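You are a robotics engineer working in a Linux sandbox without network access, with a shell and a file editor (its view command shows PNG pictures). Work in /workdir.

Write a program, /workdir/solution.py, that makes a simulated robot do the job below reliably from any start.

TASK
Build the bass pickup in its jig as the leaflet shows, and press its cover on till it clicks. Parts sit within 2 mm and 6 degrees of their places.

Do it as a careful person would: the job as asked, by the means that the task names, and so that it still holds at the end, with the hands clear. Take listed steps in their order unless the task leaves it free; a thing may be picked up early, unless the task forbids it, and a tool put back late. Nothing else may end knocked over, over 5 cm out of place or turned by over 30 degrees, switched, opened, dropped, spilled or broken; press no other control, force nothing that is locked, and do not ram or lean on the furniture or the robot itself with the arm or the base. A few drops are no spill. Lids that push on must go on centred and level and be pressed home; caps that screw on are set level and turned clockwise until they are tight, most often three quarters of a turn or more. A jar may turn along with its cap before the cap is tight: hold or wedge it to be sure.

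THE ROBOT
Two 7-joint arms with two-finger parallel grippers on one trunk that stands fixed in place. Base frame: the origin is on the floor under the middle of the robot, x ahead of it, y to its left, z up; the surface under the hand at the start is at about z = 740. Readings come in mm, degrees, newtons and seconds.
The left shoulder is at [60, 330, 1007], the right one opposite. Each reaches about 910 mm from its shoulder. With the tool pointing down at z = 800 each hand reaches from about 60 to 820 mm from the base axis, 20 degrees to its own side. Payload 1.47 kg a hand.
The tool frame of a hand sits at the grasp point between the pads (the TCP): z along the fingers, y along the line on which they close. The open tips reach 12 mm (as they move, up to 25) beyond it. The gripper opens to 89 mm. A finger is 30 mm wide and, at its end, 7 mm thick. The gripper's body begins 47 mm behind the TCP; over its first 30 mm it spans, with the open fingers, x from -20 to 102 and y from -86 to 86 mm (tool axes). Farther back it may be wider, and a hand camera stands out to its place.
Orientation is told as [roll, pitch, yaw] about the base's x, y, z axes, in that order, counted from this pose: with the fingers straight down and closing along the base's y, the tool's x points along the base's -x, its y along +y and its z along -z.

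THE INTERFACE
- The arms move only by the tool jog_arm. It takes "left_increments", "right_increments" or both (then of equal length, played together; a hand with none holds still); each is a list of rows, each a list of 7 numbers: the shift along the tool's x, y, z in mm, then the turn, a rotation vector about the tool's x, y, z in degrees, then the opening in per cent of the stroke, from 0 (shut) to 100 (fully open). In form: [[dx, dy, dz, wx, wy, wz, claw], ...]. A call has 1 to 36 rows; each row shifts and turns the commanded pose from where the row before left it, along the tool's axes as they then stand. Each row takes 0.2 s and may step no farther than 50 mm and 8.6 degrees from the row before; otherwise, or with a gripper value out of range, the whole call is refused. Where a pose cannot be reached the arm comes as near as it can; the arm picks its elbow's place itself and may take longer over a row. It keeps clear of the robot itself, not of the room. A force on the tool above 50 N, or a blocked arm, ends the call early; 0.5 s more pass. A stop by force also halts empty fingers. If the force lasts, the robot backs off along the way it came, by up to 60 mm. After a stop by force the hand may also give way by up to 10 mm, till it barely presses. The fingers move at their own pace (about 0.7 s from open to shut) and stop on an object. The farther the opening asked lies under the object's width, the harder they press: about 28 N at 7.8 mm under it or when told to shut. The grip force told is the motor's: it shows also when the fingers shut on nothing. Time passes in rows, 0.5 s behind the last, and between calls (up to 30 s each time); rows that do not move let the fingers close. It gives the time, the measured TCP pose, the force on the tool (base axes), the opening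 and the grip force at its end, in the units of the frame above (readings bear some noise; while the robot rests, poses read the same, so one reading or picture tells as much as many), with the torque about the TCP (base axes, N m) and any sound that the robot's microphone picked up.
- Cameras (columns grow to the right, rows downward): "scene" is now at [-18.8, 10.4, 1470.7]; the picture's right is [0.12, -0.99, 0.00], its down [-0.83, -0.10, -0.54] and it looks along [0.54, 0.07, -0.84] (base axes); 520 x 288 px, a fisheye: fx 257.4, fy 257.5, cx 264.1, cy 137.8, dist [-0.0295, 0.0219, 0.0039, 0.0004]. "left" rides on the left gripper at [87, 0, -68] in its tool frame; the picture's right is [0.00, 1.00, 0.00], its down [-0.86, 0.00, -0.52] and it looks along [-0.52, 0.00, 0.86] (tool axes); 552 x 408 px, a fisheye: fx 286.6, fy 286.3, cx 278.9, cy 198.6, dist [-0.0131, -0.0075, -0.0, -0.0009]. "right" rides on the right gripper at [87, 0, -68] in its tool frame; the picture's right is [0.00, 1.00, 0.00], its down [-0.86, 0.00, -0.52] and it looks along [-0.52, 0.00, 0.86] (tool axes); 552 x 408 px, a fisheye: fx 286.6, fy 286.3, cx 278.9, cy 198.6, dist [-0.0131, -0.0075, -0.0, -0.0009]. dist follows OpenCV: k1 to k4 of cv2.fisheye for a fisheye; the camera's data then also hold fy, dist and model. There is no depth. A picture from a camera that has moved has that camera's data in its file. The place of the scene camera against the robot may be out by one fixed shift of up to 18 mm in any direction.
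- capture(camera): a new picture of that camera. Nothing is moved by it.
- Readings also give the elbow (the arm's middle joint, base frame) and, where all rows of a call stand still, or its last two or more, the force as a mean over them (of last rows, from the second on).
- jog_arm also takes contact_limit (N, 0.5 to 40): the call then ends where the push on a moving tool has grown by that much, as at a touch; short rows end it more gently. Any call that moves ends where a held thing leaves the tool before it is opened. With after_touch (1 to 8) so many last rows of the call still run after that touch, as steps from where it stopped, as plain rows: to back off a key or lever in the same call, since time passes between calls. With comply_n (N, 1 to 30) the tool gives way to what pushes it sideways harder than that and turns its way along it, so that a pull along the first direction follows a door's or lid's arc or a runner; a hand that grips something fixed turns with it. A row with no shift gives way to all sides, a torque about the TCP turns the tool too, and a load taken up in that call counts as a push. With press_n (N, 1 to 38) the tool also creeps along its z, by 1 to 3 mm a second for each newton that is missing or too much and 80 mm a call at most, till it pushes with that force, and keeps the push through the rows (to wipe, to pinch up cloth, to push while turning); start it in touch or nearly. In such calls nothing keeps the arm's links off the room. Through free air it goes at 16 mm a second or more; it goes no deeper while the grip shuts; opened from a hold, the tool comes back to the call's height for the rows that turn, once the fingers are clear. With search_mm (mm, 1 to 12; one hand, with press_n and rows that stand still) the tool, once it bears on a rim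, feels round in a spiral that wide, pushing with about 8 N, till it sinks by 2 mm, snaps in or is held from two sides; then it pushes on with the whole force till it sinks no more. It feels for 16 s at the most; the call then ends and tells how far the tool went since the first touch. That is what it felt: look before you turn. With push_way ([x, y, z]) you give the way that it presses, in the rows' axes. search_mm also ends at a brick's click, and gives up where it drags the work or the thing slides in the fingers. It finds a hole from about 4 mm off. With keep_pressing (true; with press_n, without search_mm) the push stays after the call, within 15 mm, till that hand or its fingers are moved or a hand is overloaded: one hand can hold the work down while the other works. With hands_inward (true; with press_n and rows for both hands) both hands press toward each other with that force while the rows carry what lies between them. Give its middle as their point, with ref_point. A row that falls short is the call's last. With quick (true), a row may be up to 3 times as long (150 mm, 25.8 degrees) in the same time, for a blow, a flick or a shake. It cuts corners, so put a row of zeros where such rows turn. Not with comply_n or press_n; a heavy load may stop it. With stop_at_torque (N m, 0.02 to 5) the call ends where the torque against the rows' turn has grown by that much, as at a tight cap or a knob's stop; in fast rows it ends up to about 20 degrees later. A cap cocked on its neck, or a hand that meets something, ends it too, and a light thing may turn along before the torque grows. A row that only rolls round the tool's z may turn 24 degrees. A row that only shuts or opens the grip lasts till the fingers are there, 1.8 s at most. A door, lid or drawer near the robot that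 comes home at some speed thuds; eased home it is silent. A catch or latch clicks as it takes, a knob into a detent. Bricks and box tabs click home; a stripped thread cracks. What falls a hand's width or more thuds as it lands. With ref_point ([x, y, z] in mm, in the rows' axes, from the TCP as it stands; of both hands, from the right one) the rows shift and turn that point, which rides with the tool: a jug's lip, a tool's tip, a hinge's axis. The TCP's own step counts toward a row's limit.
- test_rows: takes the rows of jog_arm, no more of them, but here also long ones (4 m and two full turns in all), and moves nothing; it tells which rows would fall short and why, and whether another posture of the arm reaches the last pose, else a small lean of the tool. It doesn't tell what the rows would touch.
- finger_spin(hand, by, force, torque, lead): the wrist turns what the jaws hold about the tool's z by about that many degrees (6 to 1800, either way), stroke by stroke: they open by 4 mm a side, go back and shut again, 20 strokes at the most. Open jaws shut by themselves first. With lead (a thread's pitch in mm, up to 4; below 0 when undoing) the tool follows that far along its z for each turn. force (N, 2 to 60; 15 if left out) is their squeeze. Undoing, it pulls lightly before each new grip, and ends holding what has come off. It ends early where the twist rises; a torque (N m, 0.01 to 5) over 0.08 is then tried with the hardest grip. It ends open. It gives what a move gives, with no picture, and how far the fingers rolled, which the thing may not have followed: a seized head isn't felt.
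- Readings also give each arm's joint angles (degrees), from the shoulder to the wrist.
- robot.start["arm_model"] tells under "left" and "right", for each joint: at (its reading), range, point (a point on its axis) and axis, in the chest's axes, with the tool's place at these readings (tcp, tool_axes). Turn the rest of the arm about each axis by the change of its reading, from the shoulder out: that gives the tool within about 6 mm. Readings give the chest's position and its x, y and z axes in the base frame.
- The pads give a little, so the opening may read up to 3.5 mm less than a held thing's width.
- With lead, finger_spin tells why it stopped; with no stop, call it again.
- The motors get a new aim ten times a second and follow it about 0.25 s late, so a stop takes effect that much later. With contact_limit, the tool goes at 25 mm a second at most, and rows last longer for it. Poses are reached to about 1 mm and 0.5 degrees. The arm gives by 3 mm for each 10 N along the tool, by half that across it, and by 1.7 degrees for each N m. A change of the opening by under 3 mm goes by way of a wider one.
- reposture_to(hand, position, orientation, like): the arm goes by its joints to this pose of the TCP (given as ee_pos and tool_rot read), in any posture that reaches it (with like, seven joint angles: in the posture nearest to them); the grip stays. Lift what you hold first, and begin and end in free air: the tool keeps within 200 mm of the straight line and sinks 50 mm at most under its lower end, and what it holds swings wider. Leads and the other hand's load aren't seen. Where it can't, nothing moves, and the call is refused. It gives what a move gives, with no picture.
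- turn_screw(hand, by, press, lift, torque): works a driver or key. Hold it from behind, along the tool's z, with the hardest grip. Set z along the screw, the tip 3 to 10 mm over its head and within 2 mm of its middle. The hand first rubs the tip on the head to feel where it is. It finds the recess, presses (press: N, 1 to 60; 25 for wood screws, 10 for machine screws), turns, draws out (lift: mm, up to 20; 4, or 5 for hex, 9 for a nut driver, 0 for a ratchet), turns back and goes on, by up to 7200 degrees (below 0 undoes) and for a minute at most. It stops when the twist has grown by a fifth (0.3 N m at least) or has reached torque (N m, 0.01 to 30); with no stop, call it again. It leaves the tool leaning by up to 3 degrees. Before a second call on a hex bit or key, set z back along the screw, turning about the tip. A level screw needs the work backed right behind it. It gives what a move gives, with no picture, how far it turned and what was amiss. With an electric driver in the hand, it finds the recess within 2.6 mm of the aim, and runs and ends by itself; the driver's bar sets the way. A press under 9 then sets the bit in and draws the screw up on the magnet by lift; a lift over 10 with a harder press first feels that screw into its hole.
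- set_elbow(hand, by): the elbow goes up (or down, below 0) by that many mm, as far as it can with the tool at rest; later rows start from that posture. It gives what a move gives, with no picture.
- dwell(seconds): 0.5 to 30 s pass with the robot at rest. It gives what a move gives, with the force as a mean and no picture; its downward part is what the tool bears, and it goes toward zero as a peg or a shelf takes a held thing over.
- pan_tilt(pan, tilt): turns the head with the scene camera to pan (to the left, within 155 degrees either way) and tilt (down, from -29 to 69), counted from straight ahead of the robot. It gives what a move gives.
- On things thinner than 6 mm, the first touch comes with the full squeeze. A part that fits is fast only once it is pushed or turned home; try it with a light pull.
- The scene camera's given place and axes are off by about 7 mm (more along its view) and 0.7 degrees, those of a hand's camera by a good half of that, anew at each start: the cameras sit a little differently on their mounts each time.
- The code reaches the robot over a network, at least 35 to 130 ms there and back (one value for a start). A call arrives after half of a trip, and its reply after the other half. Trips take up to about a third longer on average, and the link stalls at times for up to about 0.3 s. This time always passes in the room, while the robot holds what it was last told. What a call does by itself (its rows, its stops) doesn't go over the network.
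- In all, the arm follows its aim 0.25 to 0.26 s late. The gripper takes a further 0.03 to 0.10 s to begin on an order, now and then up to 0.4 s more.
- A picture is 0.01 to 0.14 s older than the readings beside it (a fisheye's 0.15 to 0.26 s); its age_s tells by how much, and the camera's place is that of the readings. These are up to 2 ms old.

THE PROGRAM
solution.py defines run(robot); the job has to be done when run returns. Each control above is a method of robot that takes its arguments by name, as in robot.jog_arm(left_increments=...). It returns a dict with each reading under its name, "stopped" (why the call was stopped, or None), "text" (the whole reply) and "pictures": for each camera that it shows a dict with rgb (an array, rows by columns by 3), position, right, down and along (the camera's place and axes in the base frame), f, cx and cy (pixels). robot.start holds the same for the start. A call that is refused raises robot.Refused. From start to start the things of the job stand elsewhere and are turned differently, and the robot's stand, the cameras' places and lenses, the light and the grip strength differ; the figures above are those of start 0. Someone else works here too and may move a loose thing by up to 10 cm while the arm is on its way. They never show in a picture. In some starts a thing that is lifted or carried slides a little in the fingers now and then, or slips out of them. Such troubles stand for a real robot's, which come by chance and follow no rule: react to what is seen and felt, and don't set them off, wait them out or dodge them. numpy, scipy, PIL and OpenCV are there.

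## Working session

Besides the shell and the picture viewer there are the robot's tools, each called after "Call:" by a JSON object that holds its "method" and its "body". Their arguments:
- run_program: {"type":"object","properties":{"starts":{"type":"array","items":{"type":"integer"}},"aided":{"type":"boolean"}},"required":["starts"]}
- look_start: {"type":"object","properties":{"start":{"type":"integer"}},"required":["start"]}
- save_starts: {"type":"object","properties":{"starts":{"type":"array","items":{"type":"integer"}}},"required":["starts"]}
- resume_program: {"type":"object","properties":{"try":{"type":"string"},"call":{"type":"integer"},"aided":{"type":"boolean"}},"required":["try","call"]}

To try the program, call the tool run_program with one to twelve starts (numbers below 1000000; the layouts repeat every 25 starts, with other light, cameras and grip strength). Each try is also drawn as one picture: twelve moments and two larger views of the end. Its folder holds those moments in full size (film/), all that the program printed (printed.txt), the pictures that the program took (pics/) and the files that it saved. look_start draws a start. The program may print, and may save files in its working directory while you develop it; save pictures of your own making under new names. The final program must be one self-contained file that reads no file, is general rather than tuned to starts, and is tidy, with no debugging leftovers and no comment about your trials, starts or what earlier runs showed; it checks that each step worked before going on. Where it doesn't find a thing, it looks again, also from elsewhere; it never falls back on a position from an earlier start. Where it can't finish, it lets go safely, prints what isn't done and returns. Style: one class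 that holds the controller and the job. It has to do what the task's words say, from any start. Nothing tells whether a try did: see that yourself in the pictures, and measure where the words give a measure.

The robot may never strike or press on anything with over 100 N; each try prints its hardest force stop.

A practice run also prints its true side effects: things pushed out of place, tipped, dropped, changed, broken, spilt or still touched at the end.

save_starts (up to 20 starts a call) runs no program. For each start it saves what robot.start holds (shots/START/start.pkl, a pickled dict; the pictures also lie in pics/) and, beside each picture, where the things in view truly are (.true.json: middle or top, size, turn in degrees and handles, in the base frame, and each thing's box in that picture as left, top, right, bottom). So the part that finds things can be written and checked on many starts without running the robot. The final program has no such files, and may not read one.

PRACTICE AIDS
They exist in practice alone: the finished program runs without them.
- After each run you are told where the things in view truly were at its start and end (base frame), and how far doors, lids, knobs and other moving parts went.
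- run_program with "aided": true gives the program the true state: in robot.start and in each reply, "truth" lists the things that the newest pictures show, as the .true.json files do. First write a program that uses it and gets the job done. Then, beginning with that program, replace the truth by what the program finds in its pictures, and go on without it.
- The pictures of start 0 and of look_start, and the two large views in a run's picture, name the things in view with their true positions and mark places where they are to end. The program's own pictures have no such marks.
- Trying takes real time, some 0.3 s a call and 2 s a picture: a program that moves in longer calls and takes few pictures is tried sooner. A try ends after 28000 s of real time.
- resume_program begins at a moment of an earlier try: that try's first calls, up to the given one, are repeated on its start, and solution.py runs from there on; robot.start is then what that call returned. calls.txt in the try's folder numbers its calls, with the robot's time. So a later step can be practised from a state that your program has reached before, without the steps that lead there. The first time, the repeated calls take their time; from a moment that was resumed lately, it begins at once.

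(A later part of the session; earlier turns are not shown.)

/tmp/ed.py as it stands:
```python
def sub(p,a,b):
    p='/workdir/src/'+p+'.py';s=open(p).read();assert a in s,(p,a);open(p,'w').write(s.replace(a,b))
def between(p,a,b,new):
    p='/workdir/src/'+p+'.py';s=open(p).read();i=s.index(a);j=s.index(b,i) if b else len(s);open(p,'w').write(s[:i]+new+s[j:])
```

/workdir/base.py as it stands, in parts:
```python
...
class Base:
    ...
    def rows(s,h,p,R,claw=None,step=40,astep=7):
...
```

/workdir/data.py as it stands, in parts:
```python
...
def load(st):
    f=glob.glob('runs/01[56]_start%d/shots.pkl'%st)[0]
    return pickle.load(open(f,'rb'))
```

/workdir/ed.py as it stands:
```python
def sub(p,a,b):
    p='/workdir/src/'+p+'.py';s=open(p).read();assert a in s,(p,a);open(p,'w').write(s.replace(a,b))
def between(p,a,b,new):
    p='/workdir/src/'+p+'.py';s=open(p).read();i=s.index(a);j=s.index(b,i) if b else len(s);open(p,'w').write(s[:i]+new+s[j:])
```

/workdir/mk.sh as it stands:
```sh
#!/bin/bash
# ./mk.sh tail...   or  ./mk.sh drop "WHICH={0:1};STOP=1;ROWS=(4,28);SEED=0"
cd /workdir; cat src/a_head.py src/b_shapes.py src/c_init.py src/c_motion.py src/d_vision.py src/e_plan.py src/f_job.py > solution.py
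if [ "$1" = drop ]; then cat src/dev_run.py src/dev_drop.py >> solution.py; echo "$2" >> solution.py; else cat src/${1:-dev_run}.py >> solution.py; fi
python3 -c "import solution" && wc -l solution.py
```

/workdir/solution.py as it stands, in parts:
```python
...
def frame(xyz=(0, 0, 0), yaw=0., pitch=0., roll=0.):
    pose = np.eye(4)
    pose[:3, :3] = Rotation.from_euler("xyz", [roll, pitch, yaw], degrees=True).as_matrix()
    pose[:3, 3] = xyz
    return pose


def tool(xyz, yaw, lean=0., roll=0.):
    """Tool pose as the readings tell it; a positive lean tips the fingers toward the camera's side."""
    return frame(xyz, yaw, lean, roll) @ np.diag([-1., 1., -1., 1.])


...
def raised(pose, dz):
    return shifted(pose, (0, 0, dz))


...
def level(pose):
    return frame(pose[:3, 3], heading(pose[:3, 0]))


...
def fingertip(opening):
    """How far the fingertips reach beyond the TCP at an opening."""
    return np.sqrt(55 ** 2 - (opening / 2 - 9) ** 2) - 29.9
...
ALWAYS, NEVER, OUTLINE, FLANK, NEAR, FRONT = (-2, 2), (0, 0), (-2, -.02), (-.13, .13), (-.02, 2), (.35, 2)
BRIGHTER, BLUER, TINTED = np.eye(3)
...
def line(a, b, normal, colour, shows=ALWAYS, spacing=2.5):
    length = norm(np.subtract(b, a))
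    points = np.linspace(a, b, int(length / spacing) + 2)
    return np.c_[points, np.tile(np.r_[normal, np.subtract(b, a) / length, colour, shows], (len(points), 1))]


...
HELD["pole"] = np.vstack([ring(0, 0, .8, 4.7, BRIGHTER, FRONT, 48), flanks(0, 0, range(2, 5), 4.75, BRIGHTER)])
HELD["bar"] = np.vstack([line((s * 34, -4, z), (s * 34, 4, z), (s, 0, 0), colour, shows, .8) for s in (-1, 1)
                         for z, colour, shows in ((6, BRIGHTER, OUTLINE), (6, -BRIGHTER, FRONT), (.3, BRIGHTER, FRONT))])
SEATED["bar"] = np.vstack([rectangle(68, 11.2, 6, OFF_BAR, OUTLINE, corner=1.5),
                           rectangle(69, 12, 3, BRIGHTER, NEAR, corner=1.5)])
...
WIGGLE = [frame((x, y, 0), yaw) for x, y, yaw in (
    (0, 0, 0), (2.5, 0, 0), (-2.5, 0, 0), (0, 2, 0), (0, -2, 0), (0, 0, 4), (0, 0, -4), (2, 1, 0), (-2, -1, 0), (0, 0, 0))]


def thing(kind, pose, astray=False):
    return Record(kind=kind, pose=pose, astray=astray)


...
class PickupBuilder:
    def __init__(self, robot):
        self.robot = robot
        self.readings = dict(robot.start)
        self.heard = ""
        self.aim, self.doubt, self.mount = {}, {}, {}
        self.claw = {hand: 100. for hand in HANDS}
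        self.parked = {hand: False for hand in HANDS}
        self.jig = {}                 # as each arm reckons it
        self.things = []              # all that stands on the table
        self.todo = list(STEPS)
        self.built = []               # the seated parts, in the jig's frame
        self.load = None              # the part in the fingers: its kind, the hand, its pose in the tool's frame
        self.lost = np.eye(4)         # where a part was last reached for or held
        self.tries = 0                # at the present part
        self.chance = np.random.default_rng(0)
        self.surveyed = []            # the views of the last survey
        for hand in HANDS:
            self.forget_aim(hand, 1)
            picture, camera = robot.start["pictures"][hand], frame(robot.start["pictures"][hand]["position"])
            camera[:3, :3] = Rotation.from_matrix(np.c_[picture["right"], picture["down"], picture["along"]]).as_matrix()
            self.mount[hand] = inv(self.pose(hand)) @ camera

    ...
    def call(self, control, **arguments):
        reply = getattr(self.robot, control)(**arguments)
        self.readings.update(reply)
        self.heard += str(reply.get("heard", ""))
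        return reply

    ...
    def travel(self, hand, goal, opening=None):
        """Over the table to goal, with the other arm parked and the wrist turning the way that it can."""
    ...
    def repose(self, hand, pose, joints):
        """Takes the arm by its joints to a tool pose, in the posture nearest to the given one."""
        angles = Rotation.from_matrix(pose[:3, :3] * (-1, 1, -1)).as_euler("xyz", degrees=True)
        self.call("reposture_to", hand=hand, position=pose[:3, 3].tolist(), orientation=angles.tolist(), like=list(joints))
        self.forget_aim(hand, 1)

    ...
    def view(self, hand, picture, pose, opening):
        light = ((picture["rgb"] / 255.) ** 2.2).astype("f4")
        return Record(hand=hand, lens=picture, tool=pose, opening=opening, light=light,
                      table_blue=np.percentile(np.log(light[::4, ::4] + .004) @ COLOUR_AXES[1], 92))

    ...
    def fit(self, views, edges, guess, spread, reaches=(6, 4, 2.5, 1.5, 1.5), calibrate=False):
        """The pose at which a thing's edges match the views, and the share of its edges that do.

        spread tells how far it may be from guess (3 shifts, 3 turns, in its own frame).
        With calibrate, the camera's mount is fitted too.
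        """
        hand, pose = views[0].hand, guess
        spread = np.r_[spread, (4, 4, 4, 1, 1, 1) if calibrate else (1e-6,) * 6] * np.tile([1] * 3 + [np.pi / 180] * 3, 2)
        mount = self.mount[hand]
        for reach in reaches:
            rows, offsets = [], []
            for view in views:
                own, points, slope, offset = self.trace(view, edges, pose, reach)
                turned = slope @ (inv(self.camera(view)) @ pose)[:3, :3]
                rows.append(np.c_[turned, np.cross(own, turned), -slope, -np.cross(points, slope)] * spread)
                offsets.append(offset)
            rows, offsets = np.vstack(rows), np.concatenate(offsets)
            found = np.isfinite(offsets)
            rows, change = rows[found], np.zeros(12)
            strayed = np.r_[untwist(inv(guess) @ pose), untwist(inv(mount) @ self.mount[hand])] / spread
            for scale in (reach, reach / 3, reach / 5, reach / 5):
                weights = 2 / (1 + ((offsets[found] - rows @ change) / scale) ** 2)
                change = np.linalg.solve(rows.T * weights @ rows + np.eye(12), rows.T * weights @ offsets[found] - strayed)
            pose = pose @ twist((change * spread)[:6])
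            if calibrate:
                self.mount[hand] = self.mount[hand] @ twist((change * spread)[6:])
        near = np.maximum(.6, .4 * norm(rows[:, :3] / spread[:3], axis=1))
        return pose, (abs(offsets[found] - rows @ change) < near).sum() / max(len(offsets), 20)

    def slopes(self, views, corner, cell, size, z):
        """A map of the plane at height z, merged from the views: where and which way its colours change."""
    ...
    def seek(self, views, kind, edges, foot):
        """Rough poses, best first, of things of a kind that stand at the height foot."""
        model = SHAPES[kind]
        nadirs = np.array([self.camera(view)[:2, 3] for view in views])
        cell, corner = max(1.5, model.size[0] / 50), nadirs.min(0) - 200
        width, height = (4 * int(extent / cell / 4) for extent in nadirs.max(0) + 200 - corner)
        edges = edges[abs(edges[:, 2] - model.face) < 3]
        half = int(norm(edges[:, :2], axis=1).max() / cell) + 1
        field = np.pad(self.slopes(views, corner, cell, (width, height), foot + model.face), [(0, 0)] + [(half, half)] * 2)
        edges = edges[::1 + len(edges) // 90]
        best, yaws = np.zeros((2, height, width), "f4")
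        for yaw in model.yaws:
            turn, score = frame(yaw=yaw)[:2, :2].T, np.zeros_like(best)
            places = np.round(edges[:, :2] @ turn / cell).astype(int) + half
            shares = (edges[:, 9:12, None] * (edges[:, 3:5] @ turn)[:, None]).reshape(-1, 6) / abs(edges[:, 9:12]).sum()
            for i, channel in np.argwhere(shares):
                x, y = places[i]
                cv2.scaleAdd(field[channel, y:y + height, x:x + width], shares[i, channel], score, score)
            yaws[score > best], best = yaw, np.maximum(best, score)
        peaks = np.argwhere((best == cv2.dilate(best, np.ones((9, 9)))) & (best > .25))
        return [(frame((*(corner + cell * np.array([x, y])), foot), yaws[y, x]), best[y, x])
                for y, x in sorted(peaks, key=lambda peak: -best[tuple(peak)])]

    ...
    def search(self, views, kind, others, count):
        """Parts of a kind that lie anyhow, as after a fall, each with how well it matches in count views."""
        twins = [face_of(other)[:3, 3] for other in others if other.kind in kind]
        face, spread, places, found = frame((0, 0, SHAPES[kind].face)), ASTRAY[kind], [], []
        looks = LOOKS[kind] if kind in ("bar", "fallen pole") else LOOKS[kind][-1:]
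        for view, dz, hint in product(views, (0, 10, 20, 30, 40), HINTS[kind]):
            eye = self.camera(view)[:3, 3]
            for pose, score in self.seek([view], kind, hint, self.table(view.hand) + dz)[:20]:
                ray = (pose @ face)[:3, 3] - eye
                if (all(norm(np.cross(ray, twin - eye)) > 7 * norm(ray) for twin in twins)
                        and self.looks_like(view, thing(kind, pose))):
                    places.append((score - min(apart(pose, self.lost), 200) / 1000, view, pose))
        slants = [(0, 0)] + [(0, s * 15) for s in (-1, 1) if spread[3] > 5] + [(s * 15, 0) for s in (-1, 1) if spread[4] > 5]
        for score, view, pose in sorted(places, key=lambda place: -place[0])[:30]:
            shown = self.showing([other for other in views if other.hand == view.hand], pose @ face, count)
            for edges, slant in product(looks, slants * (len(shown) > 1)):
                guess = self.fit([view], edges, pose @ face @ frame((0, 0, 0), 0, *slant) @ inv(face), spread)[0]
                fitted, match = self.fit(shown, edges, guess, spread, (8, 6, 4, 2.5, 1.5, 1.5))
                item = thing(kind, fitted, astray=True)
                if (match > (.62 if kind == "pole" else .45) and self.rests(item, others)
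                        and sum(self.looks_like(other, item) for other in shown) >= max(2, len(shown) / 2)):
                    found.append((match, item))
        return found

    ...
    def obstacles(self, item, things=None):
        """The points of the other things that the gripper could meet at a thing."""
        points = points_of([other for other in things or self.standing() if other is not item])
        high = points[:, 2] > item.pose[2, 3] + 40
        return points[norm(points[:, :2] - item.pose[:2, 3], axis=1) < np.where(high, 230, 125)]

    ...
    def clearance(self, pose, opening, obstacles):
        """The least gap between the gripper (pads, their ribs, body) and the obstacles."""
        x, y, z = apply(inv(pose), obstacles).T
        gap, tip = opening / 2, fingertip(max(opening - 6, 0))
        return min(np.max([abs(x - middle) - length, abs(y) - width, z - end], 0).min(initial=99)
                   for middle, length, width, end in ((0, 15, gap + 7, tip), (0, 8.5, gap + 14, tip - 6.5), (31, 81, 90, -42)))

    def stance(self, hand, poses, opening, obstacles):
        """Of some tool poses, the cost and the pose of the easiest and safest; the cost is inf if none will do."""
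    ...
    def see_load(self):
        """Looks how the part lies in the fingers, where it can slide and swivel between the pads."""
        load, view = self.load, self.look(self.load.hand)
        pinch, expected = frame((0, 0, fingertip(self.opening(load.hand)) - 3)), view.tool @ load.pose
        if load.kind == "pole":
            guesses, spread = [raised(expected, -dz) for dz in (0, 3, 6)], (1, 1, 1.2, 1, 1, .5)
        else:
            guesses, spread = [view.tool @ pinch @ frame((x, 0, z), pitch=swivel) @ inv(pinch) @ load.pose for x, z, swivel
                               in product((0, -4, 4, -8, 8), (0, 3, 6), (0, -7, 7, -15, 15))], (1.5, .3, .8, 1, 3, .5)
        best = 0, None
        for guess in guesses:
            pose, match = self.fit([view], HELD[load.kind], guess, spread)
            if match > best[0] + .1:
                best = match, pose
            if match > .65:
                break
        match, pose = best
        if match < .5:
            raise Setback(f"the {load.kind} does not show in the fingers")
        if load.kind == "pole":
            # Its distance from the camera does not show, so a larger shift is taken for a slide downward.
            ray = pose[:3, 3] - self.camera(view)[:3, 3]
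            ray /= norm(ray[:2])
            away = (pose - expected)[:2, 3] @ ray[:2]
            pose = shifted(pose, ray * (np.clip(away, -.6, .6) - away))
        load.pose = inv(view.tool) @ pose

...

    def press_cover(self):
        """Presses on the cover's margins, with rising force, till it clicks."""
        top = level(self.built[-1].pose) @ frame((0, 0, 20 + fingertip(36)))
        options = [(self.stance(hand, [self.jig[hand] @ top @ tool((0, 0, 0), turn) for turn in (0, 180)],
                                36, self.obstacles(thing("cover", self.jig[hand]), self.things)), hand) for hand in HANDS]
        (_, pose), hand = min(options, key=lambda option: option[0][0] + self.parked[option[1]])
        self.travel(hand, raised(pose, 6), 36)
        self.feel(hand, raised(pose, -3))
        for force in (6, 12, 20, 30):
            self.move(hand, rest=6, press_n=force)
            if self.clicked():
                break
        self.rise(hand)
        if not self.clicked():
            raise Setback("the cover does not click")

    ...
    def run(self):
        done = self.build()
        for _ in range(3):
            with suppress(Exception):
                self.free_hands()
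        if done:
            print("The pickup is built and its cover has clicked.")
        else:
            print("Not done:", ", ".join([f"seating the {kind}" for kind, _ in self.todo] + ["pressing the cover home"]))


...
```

```bash
cd /workdir; python3 - <<'E'
from ed import *
sub('b_shapes','''HELD["bar"] = np.vstack([line((s * 34, -4, z), (s * 34, 4, z), (s, 0, 0), colour, shows, .8) for s in (-1, 1)
                         for z, colour, shows in ((6, BRIGHTER, OUTLINE), (6, -BRIGHTER, FRONT), (.3, BRIGHTER, FRONT))])''','''HELD["bar"] = np.vstack([
    line((s * 34, -4, z), (s * 34, 4, z), (s, 0, 0), colour, shows, .8) for s in (-1, 1)
    for z, colour, shows in ((6, BRIGHTER, OUTLINE), (6, -BRIGHTER, FRONT), (.3, BRIGHTER, FRONT))])''')
sub('b_shapes','''    (0, 0, 0), (2.5, 0, 0), (-2.5, 0, 0), (0, 2, 0), (0, -2, 0), (0, 0, 4), (0, 0, -4), (2, 1, 0), (-2, -1, 0), (0, 0, 0))]''','''    (0, 0, 0), (2.5, 0, 0), (-2.5, 0, 0), (0, 2, 0), (0, -2, 0),
    (0, 0, 4), (0, 0, -4), (2, 1, 0), (-2, -1, 0), (0, 0, 0))]''')
between('c_init','            picture, camera =',None,'''            picture = robot.start["pictures"][hand]
            camera, axes = frame(picture["position"]), np.c_[picture["right"], picture["down"], picture["along"]]
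            camera[:3, :3] = Rotation.from_matrix(axes).as_matrix()
            self.mount[hand] = inv(self.pose(hand)) @ camera

''')
sub('c_motion','''        self.call("reposture_to", hand=hand, position=pose[:3, 3].tolist(), orientation=angles.tolist(), like=list(joints))''','''        self.call("reposture_to", hand=hand, position=pose[:3, 3].tolist(), orientation=angles.tolist(),
                  like=list(joints))''')
sub('d_vision','''        spread = np.r_[spread, (4, 4, 4, 1, 1, 1) if calibrate else (1e-6,) * 6] * np.tile([1] * 3 + [np.pi / 180] * 3, 2)
''','''        units = np.tile([1] * 3 + [np.pi / 180] * 3, 2)
        spread = np.r_[spread, (4, 4, 4, 1, 1, 1) if calibrate else (1e-6,) * 6] * units
''')
sub('d_vision','''                weights = 2 / (1 + ((offsets[found] - rows @ change) / scale) ** 2)
                change = np.linalg.solve(rows.T * weights @ rows + np.eye(12), rows.T * weights @ offsets[found] - strayed)
''','''                weighted = rows.T * 2 / (1 + ((offsets[found] - rows @ change) / scale) ** 2)
                change = np.linalg.solve(weighted @ rows + np.eye(12), weighted @ offsets[found] - strayed)
''')
sub('d_vision','''        field = np.pad(self.slopes(views, corner, cell, (width, height), foot + model.face), [(0, 0)] + [(half, half)] * 2)
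''','''        field = self.slopes(views, corner, cell, (width, height), foot + model.face)
        field = np.pad(field, [(0, 0), (half, half), (half, half)])
''')
sub('d_vision','''        slants = [(0, 0)] + [(0, s * 15) for s in (-1, 1) if spread[3] > 5] + [(s * 15, 0) for s in (-1, 1) if spread[4] > 5]
''','''        slants = [(0, 0)] + [(0, -15), (0, 15)] * (spread[3] > 5) + [(-15, 0), (15, 0)] * (spread[4] > 5)
''')
sub('e_plan','''        return min(np.max([abs(x - middle) - length, abs(y) - width, z - end], 0).min(initial=99)
                   for middle, length, width, end in ((0, 15, gap + 7, tip), (0, 8.5, gap + 14, tip - 6.5), (31, 81, 90, -42)))''','''        boxes = (0, 15, gap + 7, tip), (0, 8.5, gap + 14, tip - 6.5), (31, 81, 90, -42)
        return min(np.max([abs(x - middle) - length, abs(y) - width, z - end], 0).min(initial=99)
                   for middle, length, width, end in boxes)''')
sub('f_job','''            guesses, spread = [view.tool @ pinch @ frame((x, 0, z), pitch=swivel) @ inv(pinch) @ load.pose for x, z, swivel
                               in product((0, -4, 4, -8, 8), (0, 3, 6), (0, -7, 7, -15, 15))], (1.5, .3, .8, 1, 3, .5)
''','''            guesses = [view.tool @ pinch @ frame((x, 0, z), pitch=swivel) @ inv(pinch) @ load.pose
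                       for x, z, swivel in product((0, -4, 4, -8, 8), (0, 3, 6), (0, -7, 7, -15, 15))]
            spread = 1.5, .3, .8, 1, 3, .5
''')
between('f_job','    def press_cover(self):','        self.travel(hand, raised(pose, 6), 36)','''    def press_cover(self):
        """Presses on the cover to both sides of the poles, with rising force, till it clicks."""
        top, options = level(self.built[-1].pose) @ frame((0, 0, 20 + fingertip(36))), []
        for hand, jig in self.jig.items():
            poses = [jig @ top @ tool((0, 0, 0), turn) for turn in (0, 180)]
            cost, pose = self.stance(hand, poses, 36, self.obstacles(thing("cover", jig), self.things))
            options.append((cost + self.parked[hand], hand, pose))
        _, hand, pose = min(options, key=lambda option: option[0])
''')
sub('f_job','''            print("Not done:", ", ".join([f"seating the {kind}" for kind, _ in self.todo] + ["pressing the cover home"]))''','''            print("Not done:", *[f"seating the {kind}," for kind, _ in self.todo], "pressing the cover home.")''')
E
./mk.sh final; awk 'length>120{print FILENAME": "FNR": "length}' solution.py; python3 - <<'E'
import ast,re
s=open('/workdir/solution.py').read();t=ast.parse(s)
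names=[n.name for n in ast.walk(t) if isinstance(n,ast.FunctionDef)]+[x.id for n in t.body if isinstance(n,ast.Assign) for y in n.targets for x in ast.walk(y) if isinstance(x,ast.Name)]
print([n for n in set(names) if len(re.findall(r'\b%s\b'%n,s))<2])
E
./mk.sh drop "WHICH={4:1,6:1,8:1,11:1};STOP=14;ROWS=(5,26);SEED=6"
```

```text
1340 solution.py
['__init__']
1465 solution.py
```

Call:
{"method": "run_program", "body": {"starts": [150,151,152,153,154,155,156,157,158,159,160,161], "aided": true}}

```text
start 150: the program ran to its end; ended at 2632 s after 1471 calls; force stops 0; side effects: none; picture: runs/039_start150/film.png
truly, at the start (base frame, mm): pickup baseplate middle [588.0, 238.0, 750.0], turned -102.0 degrees; ferrite bar middle [541.0, 103.0, 757.0], turned -97.0 degrees; wound coil middle [603.0, 36.0, 746.0], turned -95.0 degrees; wound coil middle [699.0, 322.0, 746.0], turned 147.0 degrees; pole piece middle [491.0, 215.0, 752.0], turned 129.0 degrees; pole piece middle [683.0, 192.0, 752.0], turned 156.0 degrees; pole piece middle [575.0, -75.0, 752.0], turned 37.0 degrees; pole piece middle [503.0, -90.0, 752.0], turned 81.0 degrees; pole piece middle [671.0, 261.0, 752.0], turned 5.0 degrees; pole piece middle [558.0, -3.0, 752.0], turned 38.0 degrees; pole piece middle [592.0, 159.0, 752.0], turned 63.0 degrees; pickup cover middle [531.0, -176.0, 750.0], turned 173.0 degrees; magnet rest middle [541.0, 103.0, 747.0], turned -97.0 degrees; pole holder middle [685.0, -130.0, 747.0], turned -90.0 degrees
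truly, at the end (base frame, mm): pole piece middle [687.0, 89.0, 773.0], turned -162.0 degrees; pole piece middle [664.0, 50.0, 773.0], turned 137.0 degrees; pole piece middle [687.0, 32.0, 773.0], turned 47.0 degrees; pole piece middle [664.0, 31.0, 773.0], turned 36.0 degrees; pole piece middle [687.0, 70.0, 773.0], turned 101.0 degrees; pole piece middle [664.0, 69.0, 773.0], turned -15.0 degrees; pole piece middle [687.0, 50.0, 773.0], turned 71.0 degrees; pole piece middle [664.0, 88.0, 773.0], turned 131.0 degrees; pickup cover middle [675.0, 60.0, 773.0], turned 90.0 degrees; magnet rest middle [541.0, 103.0, 747.0], turned -97.0 degrees
Setback: the pole slipped out of the fingers
Setback: the pole slipped out of the fingers
Setback: the pole slipped out of the fingers
Setback: the pole slipped out of the fingers
The pickup is built and its cover has clicked.
built 13 robot time 2631.7 real 4145

start 151: the program ran to its end; ended at 1099 s after 674 calls; force stops 0; side effects: none; picture: runs/039_start151/film.png
truly, at the start (base frame, mm): pickup baseplate middle [536.0, 199.0, 750.0], turned -108.0 degrees; ferrite bar middle [515.0, -15.0, 757.0], turned -90.0 degrees; wound coil middle [599.0, 104.0, 746.0], turned 18.0 degrees; wound coil middle [702.0, 105.0, 746.0], turned -91.0 degrees; pole piece middle [691.0, -394.0, 752.0], turned -159.0 degrees; pole piece middle [726.0, -375.0, 752.0], turned -150.0 degrees; pole piece middle [766.0, -276.0, 752.0], turned 74.0 degrees; pole piece middle [606.0, -268.0, 752.0], turned -78.0 degrees; pole piece middle [600.0, 43.0, 752.0], turned 117.0 degrees; pole piece middle [766.0, -186.0, 752.0], turned -128.0 degrees; pole piece middle [747.0, -72.0, 752.0], turned -82.0 degrees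; pole piece middle [505.0, -360.0, 752.0], turned -45.0 degrees; pickup cover middle [515.0, -147.0, 750.0], turned -14.0 degrees; magnet rest middle [515.0, -15.0, 747.0], turned -90.0 degrees; pole holder middle [685.0, -230.0, 747.0], turned -90.0 degrees
truly, at the end (base frame, mm): pickup baseplate middle [675.0, -40.0, 769.0], turned -90.0 degrees; ferrite bar middle [674.0, -40.0, 764.0], turned -90.0 degrees; wound coil middle [686.0, -40.0, 773.0], turned -91.0 degrees; wound coil middle [663.0, -39.0, 773.0], turned -91.0 degrees; pole piece middle [691.0, -394.0, 752.0], turned -159.0 degrees; pole piece middle [726.0, -375.0, 752.0], turned -150.0 degrees; pole piece middle [766.0, -276.0, 752.0], turned 74.0 degrees; pole piece middle [663.0, -146.0, 745.0], turned -66.0 degrees; pole piece middle [687.0, -12.0, 773.0], turned 176.0 degrees; pole piece middle [766.0, -186.0, 752.0], turned -128.0 degrees; pole piece middle [747.0, -72.0, 752.0], turned -82.0 degrees; pole piece middle [686.0, -69.0, 773.0], turned -10.0 degrees; pickup cover middle [515.0, -147.0, 750.0], turned -14.0 degrees; magnet rest middle [515.0, -15.0, 747.0], turned -90.0 degrees; pole holder middle [685.0, -230.0, 747.0], turned -90.0 degrees
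Setback: the coil is no longer where it was
Setback: the pole slipped out of the fingers
Setback: the pole slipped out of the fingers
Setback: the fingers missed the pole
built 6 robot time 1099.0 real 2200

start 152: the program ran to its end; ended at 1662 s after 1035 calls; force stops 0; side effects: none; picture: runs/039_start152/film.png
truly, at the start (base frame, mm): pickup baseplate middle [446.0, 225.0, 751.0], turned -139.0 degrees; ferrite bar middle [459.0, 71.0, 757.0], turned -105.0 degrees; wound coil middle [621.0, 312.0, 746.0], turned 33.0 degrees; wound coil middle [636.0, 205.0, 746.0], turned 55.0 degrees; pole piece middle [509.0, -151.0, 752.0], turned -92.0 degrees; pole piece middle [421.0, -22.0, 752.0], turned 12.0 degrees; pole piece middle [642.0, -77.0, 752.0], turned 169.0 degrees; pole piece middle [675.0, 88.0, 752.0], turned 153.0 degrees; pole piece middle [366.0, 147.0, 752.0], turned -79.0 degrees; pole piece middle [749.0, -172.0, 752.0], turned -42.0 degrees; pole piece middle [457.0, -48.0, 752.0], turned 25.0 degrees; pole piece middle [616.0, -239.0, 752.0], turned 37.0 degrees; pickup cover middle [416.0, -166.0, 750.0], turned -46.0 degrees; pole holder middle [585.0, -130.0, 747.0], turned -90.0 degrees; magnet rest middle [459.0, 71.0, 747.0], turned -105.0 degrees
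truly, at the end (base frame, mm): pickup baseplate middle [575.0, 60.0, 769.0], turned 90.0 degrees; wound coil middle [586.0, 60.0, 773.0], turned -90.0 degrees; wound coil middle [563.0, 60.0, 773.0], turned -91.0 degrees; pole piece middle [586.0, 51.0, 773.0], turned -72.0 degrees; pole piece middle [586.0, 89.0, 773.0], turned 11.0 degrees; pole piece middle [564.0, 88.0, 773.0], turned 139.0 degrees; pole piece middle [564.0, 69.0, 773.0], turned -132.0 degrees; pole piece middle [586.0, 70.0, 773.0], turned 128.0 degrees; pole piece middle [563.0, 50.0, 773.0], turned 87.0 degrees; pole piece middle [563.0, 31.0, 773.0], turned 21.0 degrees; pole piece middle [586.0, 31.0, 773.0], turned 55.0 degrees; pickup cover middle [575.0, 60.0, 773.0], turned 90.0 degrees; tuning machine middle [655.0, -574.0, 758.0], turned -90.0 degrees; tuning machine middle [656.0, -636.0, 758.0], turned -90.0 degrees; pole holder middle [585.0, -130.0, 747.0], turned -90.0 degrees; magnet rest middle [459.0, 71.0, 747.0], turned -105.0 degrees
Setback: the baseplate is no longer where it was
Setback: the pole slipped out of the fingers
Setback: the fingers missed the fallen pole
Setback: the pole slipped out of the fingers
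Setback: the pole slipped out of the fingers
Setback: the pole slipped out of the fingers
The pickup is built and its cover has clicked.
built 13 robot time 1662.3 real 2862

start 153: the program ran to its end; ended at 1647 s after 1059 calls; force stops 0; side effects: none; picture: runs/039_start153/film.png
truly, at the start (base frame, mm): pickup baseplate middle [518.0, 202.0, 750.0], turned 65.0 degrees; ferrite bar middle [441.0, 34.0, 757.0], turned -95.0 degrees; wound coil middle [661.0, 234.0, 746.0], turned 36.0 degrees; wound coil middle [651.0, 141.0, 746.0], turned 168.0 degrees; pole piece middle [506.0, 6.0, 752.0], turned 168.0 degrees; pole piece middle [474.0, -198.0, 752.0], turned 3.0 degrees; pole piece middle [582.0, -362.0, 752.0], turned -102.0 degrees; pole piece middle [697.0, -75.0, 752.0], turned -63.0 degrees; pole piece middle [569.0, -188.0, 752.0], turned -179.0 degrees; pole piece middle [543.0, 122.0, 752.0], turned 62.0 degrees; pole piece middle [524.0, -185.0, 752.0], turned -74.0 degrees; pickup cover middle [502.0, -103.0, 750.0], turned -126.0 degrees; magnet rest middle [441.0, 34.0, 747.0], turned -95.0 degrees; pole holder middle [635.0, -180.0, 747.0], turned -90.0 degrees
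truly, at the end (base frame, mm): pole piece middle [637.0, 20.0, 773.0], turned 159.0 degrees; pole piece middle [637.0, 39.0, 773.0], turned 97.0 degrees; pole piece middle [614.0, 20.0, 773.0], turned -75.0 degrees; pole piece middle [614.0, -18.0, 773.0], turned -26.0 degrees; pole piece middle [614.0, 39.0, 773.0], turned -158.0 degrees; pole piece middle [637.0, -18.0, 773.0], turned 38.0 degrees; pole piece middle [637.0, 1.0, 773.0], turned 68.0 degrees; pole piece middle [614.0, 1.0, 773.0], turned -61.0 degrees; pickup cover middle [625.0, 10.0, 773.0], turned -90.0 degrees; pole holder middle [635.0, -180.0, 747.0], turned -90.0 degrees
Setback: the pole slipped out of the fingers
Setback: the pole slipped out of the fingers
Setback: the fingers met something beside the fallen pole
Setback: the pole slipped out of the fingers
Setback: the pole slipped out of the fingers
The pickup is built and its cover has clicked.
built 13 robot time 1647.2 real 2912

start 154: the program ran to its end; ended at 2016 s after 1234 calls; force stops 0; side effects: none; picture: runs/039_start154/film.png
truly, at the start (base frame, mm): pickup baseplate middle [508.0, 156.0, 751.0], turned -170.0 degrees; ferrite bar middle [517.0, -23.0, 757.0], turned -96.0 degrees; wound coil middle [617.0, 220.0, 746.0], turned 131.0 degrees; wound coil middle [740.0, 186.0, 746.0], turned -146.0 degrees; pole piece middle [587.0, 18.0, 752.0], turned 63.0 degrees; pole piece middle [592.0, 111.0, 752.0], turned -75.0 degrees; pole piece middle [601.0, -304.0, 752.0], turned -124.0 degrees; pole piece middle [632.0, -303.0, 752.0], turned 95.0 degrees; pole piece middle [496.0, 66.0, 752.0], turned 124.0 degrees; pole piece middle [582.0, -264.0, 752.0], turned 27.0 degrees;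 pole piece middle [521.0, -222.0, 752.0], turned -114.0 degrees; pole piece middle [451.0, -80.0, 752.0], turned 68.0 degrees; pickup cover middle [570.0, -142.0, 750.0], turned -143.0 degrees; pole holder middle [685.0, -180.0, 747.0], turned -90.0 degrees; magnet rest middle [517.0, -23.0, 747.0], turned -96.0 degrees; tuning machine middle [755.0, -624.0, 758.0], turned -90.0 degrees
truly, at the end (base frame, mm): pole piece middle [664.0, 38.0, 773.0], turned 55.0 degrees; pole piece middle [664.0, 19.0, 773.0], turned -82.0 degrees; pole piece middle [664.0, 0.0, 773.0], turned -101.0 degrees; pole piece middle [664.0, -19.0, 773.0], turned 121.0 degrees; pole piece middle [687.0, 38.0, 773.0], turned 114.0 degrees; pole piece middle [687.0, -18.0, 773.0], turned 63.0 degrees; pole piece middle [687.0, 19.0, 773.0], turned -102.0 degrees; pole piece middle [687.0, 0.0, 773.0], turned 166.0 degrees; pickup cover middle [675.0, 10.0, 773.0], turned 90.0 degrees
Setback: the pole slipped out of the fingers
Setback: the pole slipped out of the fingers
Setback: the pole slipped out of the fingers
Setback: the pole slipped out of the fingers
The pickup is built and its cover has clicked.
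built 13 robot time 2015.5 real 3707

start 155: the program ran to its end; ended at 1896 s after 1191 calls; force stops 0; side effects: none; picture: runs/039_start155/film.png
truly, at the start (base frame, mm): pickup baseplate middle [461.0, 280.0, 750.0], turned 66.0 degrees; ferrite bar middle [464.0, 36.0, 757.0], turned -89.0 degrees; wound coil middle [546.0, 7.0, 746.0], turned 101.0 degrees; wound coil middle [515.0, 171.0, 746.0], turned 153.0 degrees; pole piece middle [551.0, -90.0, 752.0], turned 75.0 degrees; pole piece middle [444.0, -73.0, 752.0], turned -171.0 degrees; pole piece middle [531.0, -118.0, 752.0], turned -20.0 degrees; pole piece middle [615.0, -241.0, 752.0], turned -62.0 degrees; pole piece middle [505.0, 115.0, 752.0], turned 55.0 degrees; pole piece middle [742.0, -193.0, 752.0], turned 35.0 degrees; pole piece middle [706.0, -99.0, 752.0], turned 30.0 degrees; pole piece middle [670.0, -227.0, 752.0], turned 21.0 degrees; pickup cover middle [542.0, -229.0, 750.0], turned -93.0 degrees; magnet rest middle [464.0, 36.0, 747.0], turned -89.0 degrees; pole holder middle [635.0, -130.0, 747.0], turned -90.0 degrees
truly, at the end (base frame, mm): pickup baseplate middle [625.0, 61.0, 769.0], turned -90.0 degrees; wound coil middle [614.0, 61.0, 773.0], turned 90.0 degrees; wound coil middle [636.0, 61.0, 773.0], turned -90.0 degrees; pole piece middle [637.0, 32.0, 773.0], turned 77.0 degrees; pole piece middle [637.0, 70.0, 773.0], turned -80.0 degrees; pole piece middle [637.0, 51.0, 773.0], turned 43.0 degrees; pole piece middle [614.0, 32.0, 773.0], turned 8.0 degrees; pole piece middle [637.0, 89.0, 773.0], turned 58.0 degrees; pole piece middle [624.0, 11.0, 774.0], turned 34.0 degrees; pole piece middle [613.0, 70.0, 773.0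], turned 67.0 degrees; pickup cover middle [542.0, -229.0, 750.0], turned -93.0 degrees; magnet rest middle [464.0, 36.0, 747.0], turned -89.0 degrees; pole holder middle [635.0, -130.0, 747.0], turned -90.0 degrees; leaflet middle [894.0, 13.0, 873.0], turned -91.0 degrees; tuning machine middle [705.0, -574.0, 758.0], turned -90.0 degrees
Setback: the pole slipped out of the fingers
Setback: the pole slipped out of the fingers
Setback: the pole slipped out of the fingers
Setback: the pole slipped out of the fingers
Setback: the pole is out of the fingers' reach
built 11 robot time 1895.5 real 3259

start 156: the program ran to its end; ended at 1788 s after 1062 calls; force stops 0; side effects: none; picture: runs/039_start156/film.png
truly, at the start (base frame, mm): pickup baseplate middle [615.0, 140.0, 751.0], turned -7.0 degrees; ferrite bar middle [508.0, 78.0, 757.0], turned -109.0 degrees; wound coil middle [433.0, -33.0, 746.0], turned 90.0 degrees; wound coil middle [478.0, 182.0, 746.0], turned -157.0 degrees; pole piece middle [732.0, -7.0, 752.0], turned -39.0 degrees; pole piece middle [728.0, -163.0, 752.0], turned -136.0 degrees; pole piece middle [741.0, -55.0, 752.0], turned -85.0 degrees; pole piece middle [541.0, -60.0, 752.0], turned -109.0 degrees; pole piece middle [733.0, 31.0, 752.0], turned -101.0 degrees; pole piece middle [738.0, -117.0, 752.0], turned -11.0 degrees; pole piece middle [740.0, -316.0, 752.0], turned -132.0 degrees; pickup cover middle [520.0, -129.0, 750.0], turned -158.0 degrees; magnet rest middle [508.0, 78.0, 747.0], turned -109.0 degrees; pole holder middle [635.0, -180.0, 747.0], turned -90.0 degrees
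truly, at the end (base frame, mm): pickup baseplate middle [625.0, 11.0, 769.0], turned -90.0 degrees; ferrite bar middle [626.0, 11.0, 764.0], turned -90.0 degrees; wound coil middle [637.0, 11.0, 773.0], turned 90.0 degrees; wound coil middle [614.0, 11.0, 773.0], turned 90.0 degrees; pole piece middle [637.0, -18.0, 773.0], turned -59.0 degrees; pole piece middle [637.0, 39.0, 773.0], turned -107.0 degrees; pole piece middle [614.0, 2.0, 773.0], turned -58.0 degrees; pole piece middle [614.0, 20.0, 773.0], turned -150.0 degrees; pole piece middle [637.0, 20.0, 773.0], turned -79.0 degrees; pole piece middle [637.0, 2.0, 773.0], turned -175.0 degrees; pole piece middle [614.0, -18.0, 773.0], turned -11.0 degrees; pole piece middle [614.0, 40.0, 773.0], turned -9.0 degrees; pickup cover middle [625.0, 11.0, 773.0], turned -90.0 degrees; pole holder middle [635.0, -180.0, 747.0], turned -90.0 degrees; magnet rest middle [508.0, 78.0, 747.0], turned -109.0 degrees
Setback: the baseplate slipped out of the fingers
Setback: the pole slipped out of the fingers
Setback: the pole slipped out of the fingers
Setback: the pole slipped out of the fingers
Setback: the pole slipped out of the fingers
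The pickup is built and its cover has clicked.
built 13 robot time 1787.7 real 3043

start 157: the program ran to its end; ended at 2501 s after 1509 calls; force stops 0; side effects: none; picture: runs/039_start157/film.png
truly, at the start (base frame, mm): pickup baseplate middle [421.0, 377.0, 750.0], turned 120.0 degrees; ferrite bar middle [471.0, 85.0, 757.0], turned -83.0 degrees; wound coil middle [536.0, 277.0, 746.0], turned 161.0 degrees; wound coil middle [455.0, 222.0, 746.0], turned 100.0 degrees; pole piece middle [469.0, -29.0, 752.0], turned 4.0 degrees; pole piece middle [547.0, 23.0, 752.0], turned -122.0 degrees; pole piece middle [662.0, -146.0, 752.0], turned -28.0 degrees; pole piece middle [641.0, -230.0, 752.0], turned 33.0 degrees; pole piece middle [502.0, -120.0, 752.0], turned 23.0 degrees; pole piece middle [399.0, 36.0, 752.0], turned -151.0 degrees; pole piece middle [661.0, -38.0, 752.0], turned -101.0 degrees; pickup cover middle [428.0, -178.0, 750.0], turned 84.0 degrees; pole holder middle [585.0, -80.0, 747.0], turned -90.0 degrees; magnet rest middle [471.0, 85.0, 747.0], turned -83.0 degrees
truly, at the end (base frame, mm): pickup baseplate middle [575.0, 110.0, 769.0], turned 90.0 degrees; wound coil middle [564.0, 110.0, 773.0], turned 90.0 degrees; wound coil middle [587.0, 111.0, 773.0], turned 90.0 degrees; pole piece middle [587.0, 120.0, 773.0], turned 11.0 degrees; pole piece middle [587.0, 82.0, 773.0], turned -168.0 degrees; pole piece middle [564.0, 101.0, 773.0], turned 126.0 degrees; pole piece middle [564.0, 139.0, 773.0], turned 79.0 degrees; pole piece middle [564.0, 82.0, 773.0], turned -103.0 degrees; pole piece middle [587.0, 101.0, 773.0], turned 56.0 degrees; pole piece middle [587.0, 139.0, 773.0],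 turned -79.0 degrees; pole piece middle [564.0, 120.0, 773.0], turned -56.0 degrees; pickup cover middle [575.0, 110.0, 773.0], turned 90.0 degrees; tuning machine middle [655.0, -524.0, 758.0], turned -90.0 degrees; tuning machine middle [655.0, -586.0, 758.0], turned -90.0 degrees; magnet rest middle [471.0, 85.0, 747.0], turned -83.0 degrees; tuning machine middle [737.0, -524.0, 758.0], turned -90.0 degrees
Setback: the pole slipped out of the fingers
Setback: the pole slipped out of the fingers
Setback: the pole slipped out of the fingers
Setback: the fingers missed the fallen pole
Setback: the pole slipped out of the fingers
The pickup is built and its cover has clicked.
built 13 robot time 2500.8 real 3802

start 158: the program ran to its end; ended at 1874 s after 1171 calls; force stops 0; side effects: none; picture: runs/039_start158/film.png
truly, at the start (base frame, mm): pickup baseplate middle [554.0, 264.0, 750.0], turned -83.0 degrees; ferrite bar middle [535.0, -11.0, 757.0], turned -63.0 degrees; wound coil middle [649.0, 157.0, 746.0], turned 67.0 degrees; wound coil middle [501.0, 129.0, 746.0], turned -83.0 degrees; pole piece middle [548.0, -309.0, 752.0], turned -95.0 degrees; pole piece middle [607.0, -107.0, 752.0], turned 53.0 degrees; pole piece middle [464.0, -25.0, 752.0], turned 9.0 degrees; pole piece middle [562.0, 63.0, 752.0], turned 9.0 degrees; pole piece middle [753.0, -119.0, 752.0], turned 107.0 degrees; pole piece middle [556.0, 105.0, 752.0], turned 79.0 degrees; pole piece middle [669.0, -329.0, 752.0], turned -74.0 degrees; pickup cover middle [519.0, -158.0, 750.0], turned -92.0 degrees; magnet rest middle [535.0, -11.0, 747.0], turned -63.0 degrees; pole holder middle [685.0, -180.0, 747.0], turned -90.0 degrees
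truly, at the end (base frame, mm): pickup baseplate middle [675.0, 10.0, 769.0], turned -90.0 degrees; wound coil middle [663.0, 10.0, 773.0], turned -90.0 degrees; wound coil middle [686.0, 10.0, 773.0], turned -90.0 degrees; pole piece middle [687.0, 19.0, 773.0], turned -81.0 degrees; pole piece middle [664.0, 38.0, 773.0], turned 50.0 degrees; pole piece middle [686.0, 38.0, 773.0], turned -130.0 degrees; pole piece middle [686.0, -19.0, 773.0], turned -4.0 degrees; pole piece middle [664.0, 0.0, 773.0], turned 126.0 degrees; pole piece middle [687.0, 1.0, 773.0], turned 58.0 degrees; pole piece middle [664.0, 19.0, 773.0], turned -53.0 degrees; pickup cover middle [675.0, 10.0, 773.0], turned -90.0 degrees
Setback: the pole slipped out of the fingers
Setback: the pole slipped out of the fingers
Setback: the pole slipped out of the fingers
Setback: the pole slipped out of the fingers
The pickup is built and its cover has clicked.
built 13 robot time 1874.4 real 3308

start 159: the program ran to its end; ended at 1211 s after 720 calls; force stops 0; side effects: none; picture: runs/039_start159/film.png
truly, at the start (base frame, mm): pickup baseplate middle [763.0, 191.0, 751.0], turned 95.0 degrees; ferrite bar middle [541.0, 116.0, 757.0], turned -88.0 degrees; wound coil middle [552.0, 224.0, 746.0], turned -63.0 degrees; wound coil middle [678.0, 324.0, 746.0], turned 13.0 degrees; pole piece middle [616.0, -40.0, 752.0], turned -25.0 degrees; pole piece middle [698.0, -210.0, 752.0], turned 152.0 degrees; pole piece middle [577.0, -125.0, 752.0], turned -109.0 degrees; pole piece middle [476.0, 66.0, 752.0], turned -150.0 degrees; pole piece middle [737.0, 99.0, 752.0], turned 177.0 degrees; pole piece middle [527.0, -106.0, 752.0], turned -122.0 degrees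; pole piece middle [595.0, 97.0, 752.0], turned -7.0 degrees; pole piece middle [613.0, 62.0, 752.0], turned -104.0 degrees; pickup cover middle [518.0, -13.0, 750.0], turned 110.0 degrees; pole holder middle [685.0, -80.0, 747.0], turned -90.0 degrees; magnet rest middle [541.0, 116.0, 747.0], turned -88.0 degrees
truly, at the end (base frame, mm): pickup baseplate middle [675.0, 110.0, 769.0], turned -90.0 degrees; wound coil middle [686.0, 111.0, 773.0], turned -90.0 degrees; wound coil middle [664.0, 111.0, 773.0], turned -90.0 degrees; pole piece middle [616.0, -40.0, 752.0], turned -25.0 degrees; pole piece middle [686.0, 121.0, 773.0], turned -71.0 degrees; pole piece middle [633.0, 84.0, 767.0], turned 136.0 degrees; pole piece middle [737.0, 99.0, 752.0], turned 177.0 degrees; pole piece middle [687.0, 139.0, 773.0], turned -102.0 degrees; pole piece middle [595.0, 97.0, 752.0], turned -7.0 degrees; pole piece middle [613.0, 62.0, 752.0], turned -104.0 degrees; pickup cover middle [518.0, -13.0, 750.0], turned 110.0 degrees; pole holder middle [685.0, -80.0, 747.0], turned -90.0 degrees; magnet rest middle [541.0, 116.0, 747.0], turned -88.0 degrees
Setback: the coil is no longer where it was
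Setback: the pole slipped out of the fingers
Setback: the pole slipped out of the fingers
built 6 robot time 1211.2 real 2769

start 160: the program ran to its end; ended at 1626 s after 949 calls; force stops 0; side effects: none; picture: runs/039_start160/film.png
truly, at the start (base frame, mm): pickup baseplate middle [559.0, 263.0, 751.0], turned 144.0 degrees; ferrite bar middle [531.0, 22.0, 757.0], turned -95.0 degrees; wound coil middle [707.0, 356.0, 746.0], turned -163.0 degrees; wound coil middle [546.0, 144.0, 746.0], turned -174.0 degrees; pole piece middle [464.0, 176.0, 752.0], turned 99.0 degrees; pole piece middle [618.0, -139.0, 752.0], turned -58.0 degrees; pole piece middle [581.0, 24.0, 752.0], turned 171.0 degrees; pole piece middle [612.0, -96.0, 752.0], turned -108.0 degrees; pole piece middle [592.0, -32.0, 752.0], turned -16.0 degrees; pole piece middle [750.0, -27.0, 752.0], turned -65.0 degrees; pole piece middle [503.0, -57.0, 752.0], turned 152.0 degrees; pickup cover middle [537.0, -184.0, 750.0], turned 94.0 degrees; magnet rest middle [531.0, 22.0, 747.0], turned -95.0 degrees; pole holder middle [685.0, -130.0, 747.0], turned -90.0 degrees
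truly, at the end (base frame, mm): pickup baseplate middle [675.0, 60.0, 769.0], turned 90.0 degrees; wound coil middle [664.0, 60.0, 773.0], turned 90.0 degrees; wound coil middle [687.0, 61.0, 773.0], turned 90.0 degrees; pole piece middle [687.0, 70.0, 773.0], turned 50.0 degrees; pole piece middle [618.0, -139.0, 752.0], turned -58.0 degrees; pole piece middle [687.0, 51.0, 773.0], turned 98.0 degrees; pole piece middle [659.0, 82.0, 785.0], turned -22.0 degrees; pole piece middle [688.0, 32.0, 773.0], turned -22.0 degrees; pole piece middle [750.0, -27.0, 752.0], turned -65.0 degrees; pole piece middle [687.0, 89.0, 773.0], turned 172.0 degrees; pole piece middle [755.0, 87.0, 752.0], turned -55.0 degrees; pickup cover middle [537.0, -184.0, 750.0], turned 94.0 degrees; magnet rest middle [531.0, 22.0, 747.0], turned -95.0 degrees; pole holder middle [685.0, -130.0, 747.0], turned -90.0 degrees
Setback: the coil slipped out of the fingers
Setback: the pole slipped out of the fingers
Setback: the pole slipped out of the fingers
Setback: the pole slipped out of the fingers
built 8 robot time 1625.6 real 3088

start 161: the program ran to its end; ended at 831 s after 525 calls; force stops 0; side effects: none; picture: runs/039_start161/film.png
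truly, at the start (base frame, mm): pickup baseplate middle [492.0, 27.0, 750.0], turned -95.0 degrees; ferrite bar middle [522.0, -136.0, 757.0], turned -93.0 degrees; wound coil middle [521.0, 174.0, 746.0], turned -112.0 degrees; wound coil middle [710.0, 202.0, 746.0], turned 62.0 degrees; pole piece middle [711.0, -407.0, 752.0], turned -52.0 degrees; pole piece middle [509.0, -54.0, 752.0], turned -111.0 degrees; pole piece middle [541.0, -270.0, 752.0], turned -80.0 degrees; pole piece middle [471.0, -167.0, 752.0], turned 160.0 degrees; pole piece middle [564.0, 85.0, 752.0], turned 124.0 degrees; pole piece middle [645.0, 56.0, 752.0], turned 65.0 degrees; pole piece middle [503.0, -272.0, 752.0], turned 159.0 degrees; pole piece middle [718.0, -4.0, 752.0], turned 100.0 degrees; pickup cover middle [534.0, -370.0, 750.0], turned 175.0 degrees; magnet rest middle [522.0, -136.0, 747.0], turned -93.0 degrees; pole holder middle [635.0, -230.0, 747.0], turned -90.0 degrees
truly, at the end (base frame, mm): pickup baseplate middle [625.0, -39.0, 769.0], turned -90.0 degrees; ferrite bar middle [625.0, -39.0, 764.0], turned -90.0 degrees; wound coil middle [637.0, -40.0, 773.0], turned 90.0 degrees; wound coil middle [614.0, -39.0, 773.0], turned -90.0 degrees; pole piece middle [711.0, -407.0, 752.0], turned -52.0 degrees; pole piece middle [637.0, -76.0, 785.0], turned 180.0 degrees; pole piece middle [541.0, -270.0, 752.0], turned -80.0 degrees; pole piece middle [637.0, -11.0, 773.0], turned 150.0 degrees; pole piece middle [564.0, 85.0, 752.0], turned 124.0 degrees; pole piece middle [645.0, 56.0, 752.0], turned 65.0 degrees; pole piece middle [637.0, -30.0, 773.0], turned -169.0 degrees; pole piece middle [718.0, -4.0, 752.0], turned 100.0 degrees; pickup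 cover middle [534.0, -370.0, 750.0], turned 175.0 degrees; magnet rest middle [522.0, -136.0, 747.0], turned -93.0 degrees; pole holder middle [635.0, -230.0, 747.0], turned -90.0 degrees; leaflet middle [888.0, -12.0, 873.0], turned -95.0 degrees
Setback: the pole slipped out of the fingers
Setback: the pole slipped out of the fingers
built 6 robot time 830.9 real 1641
```

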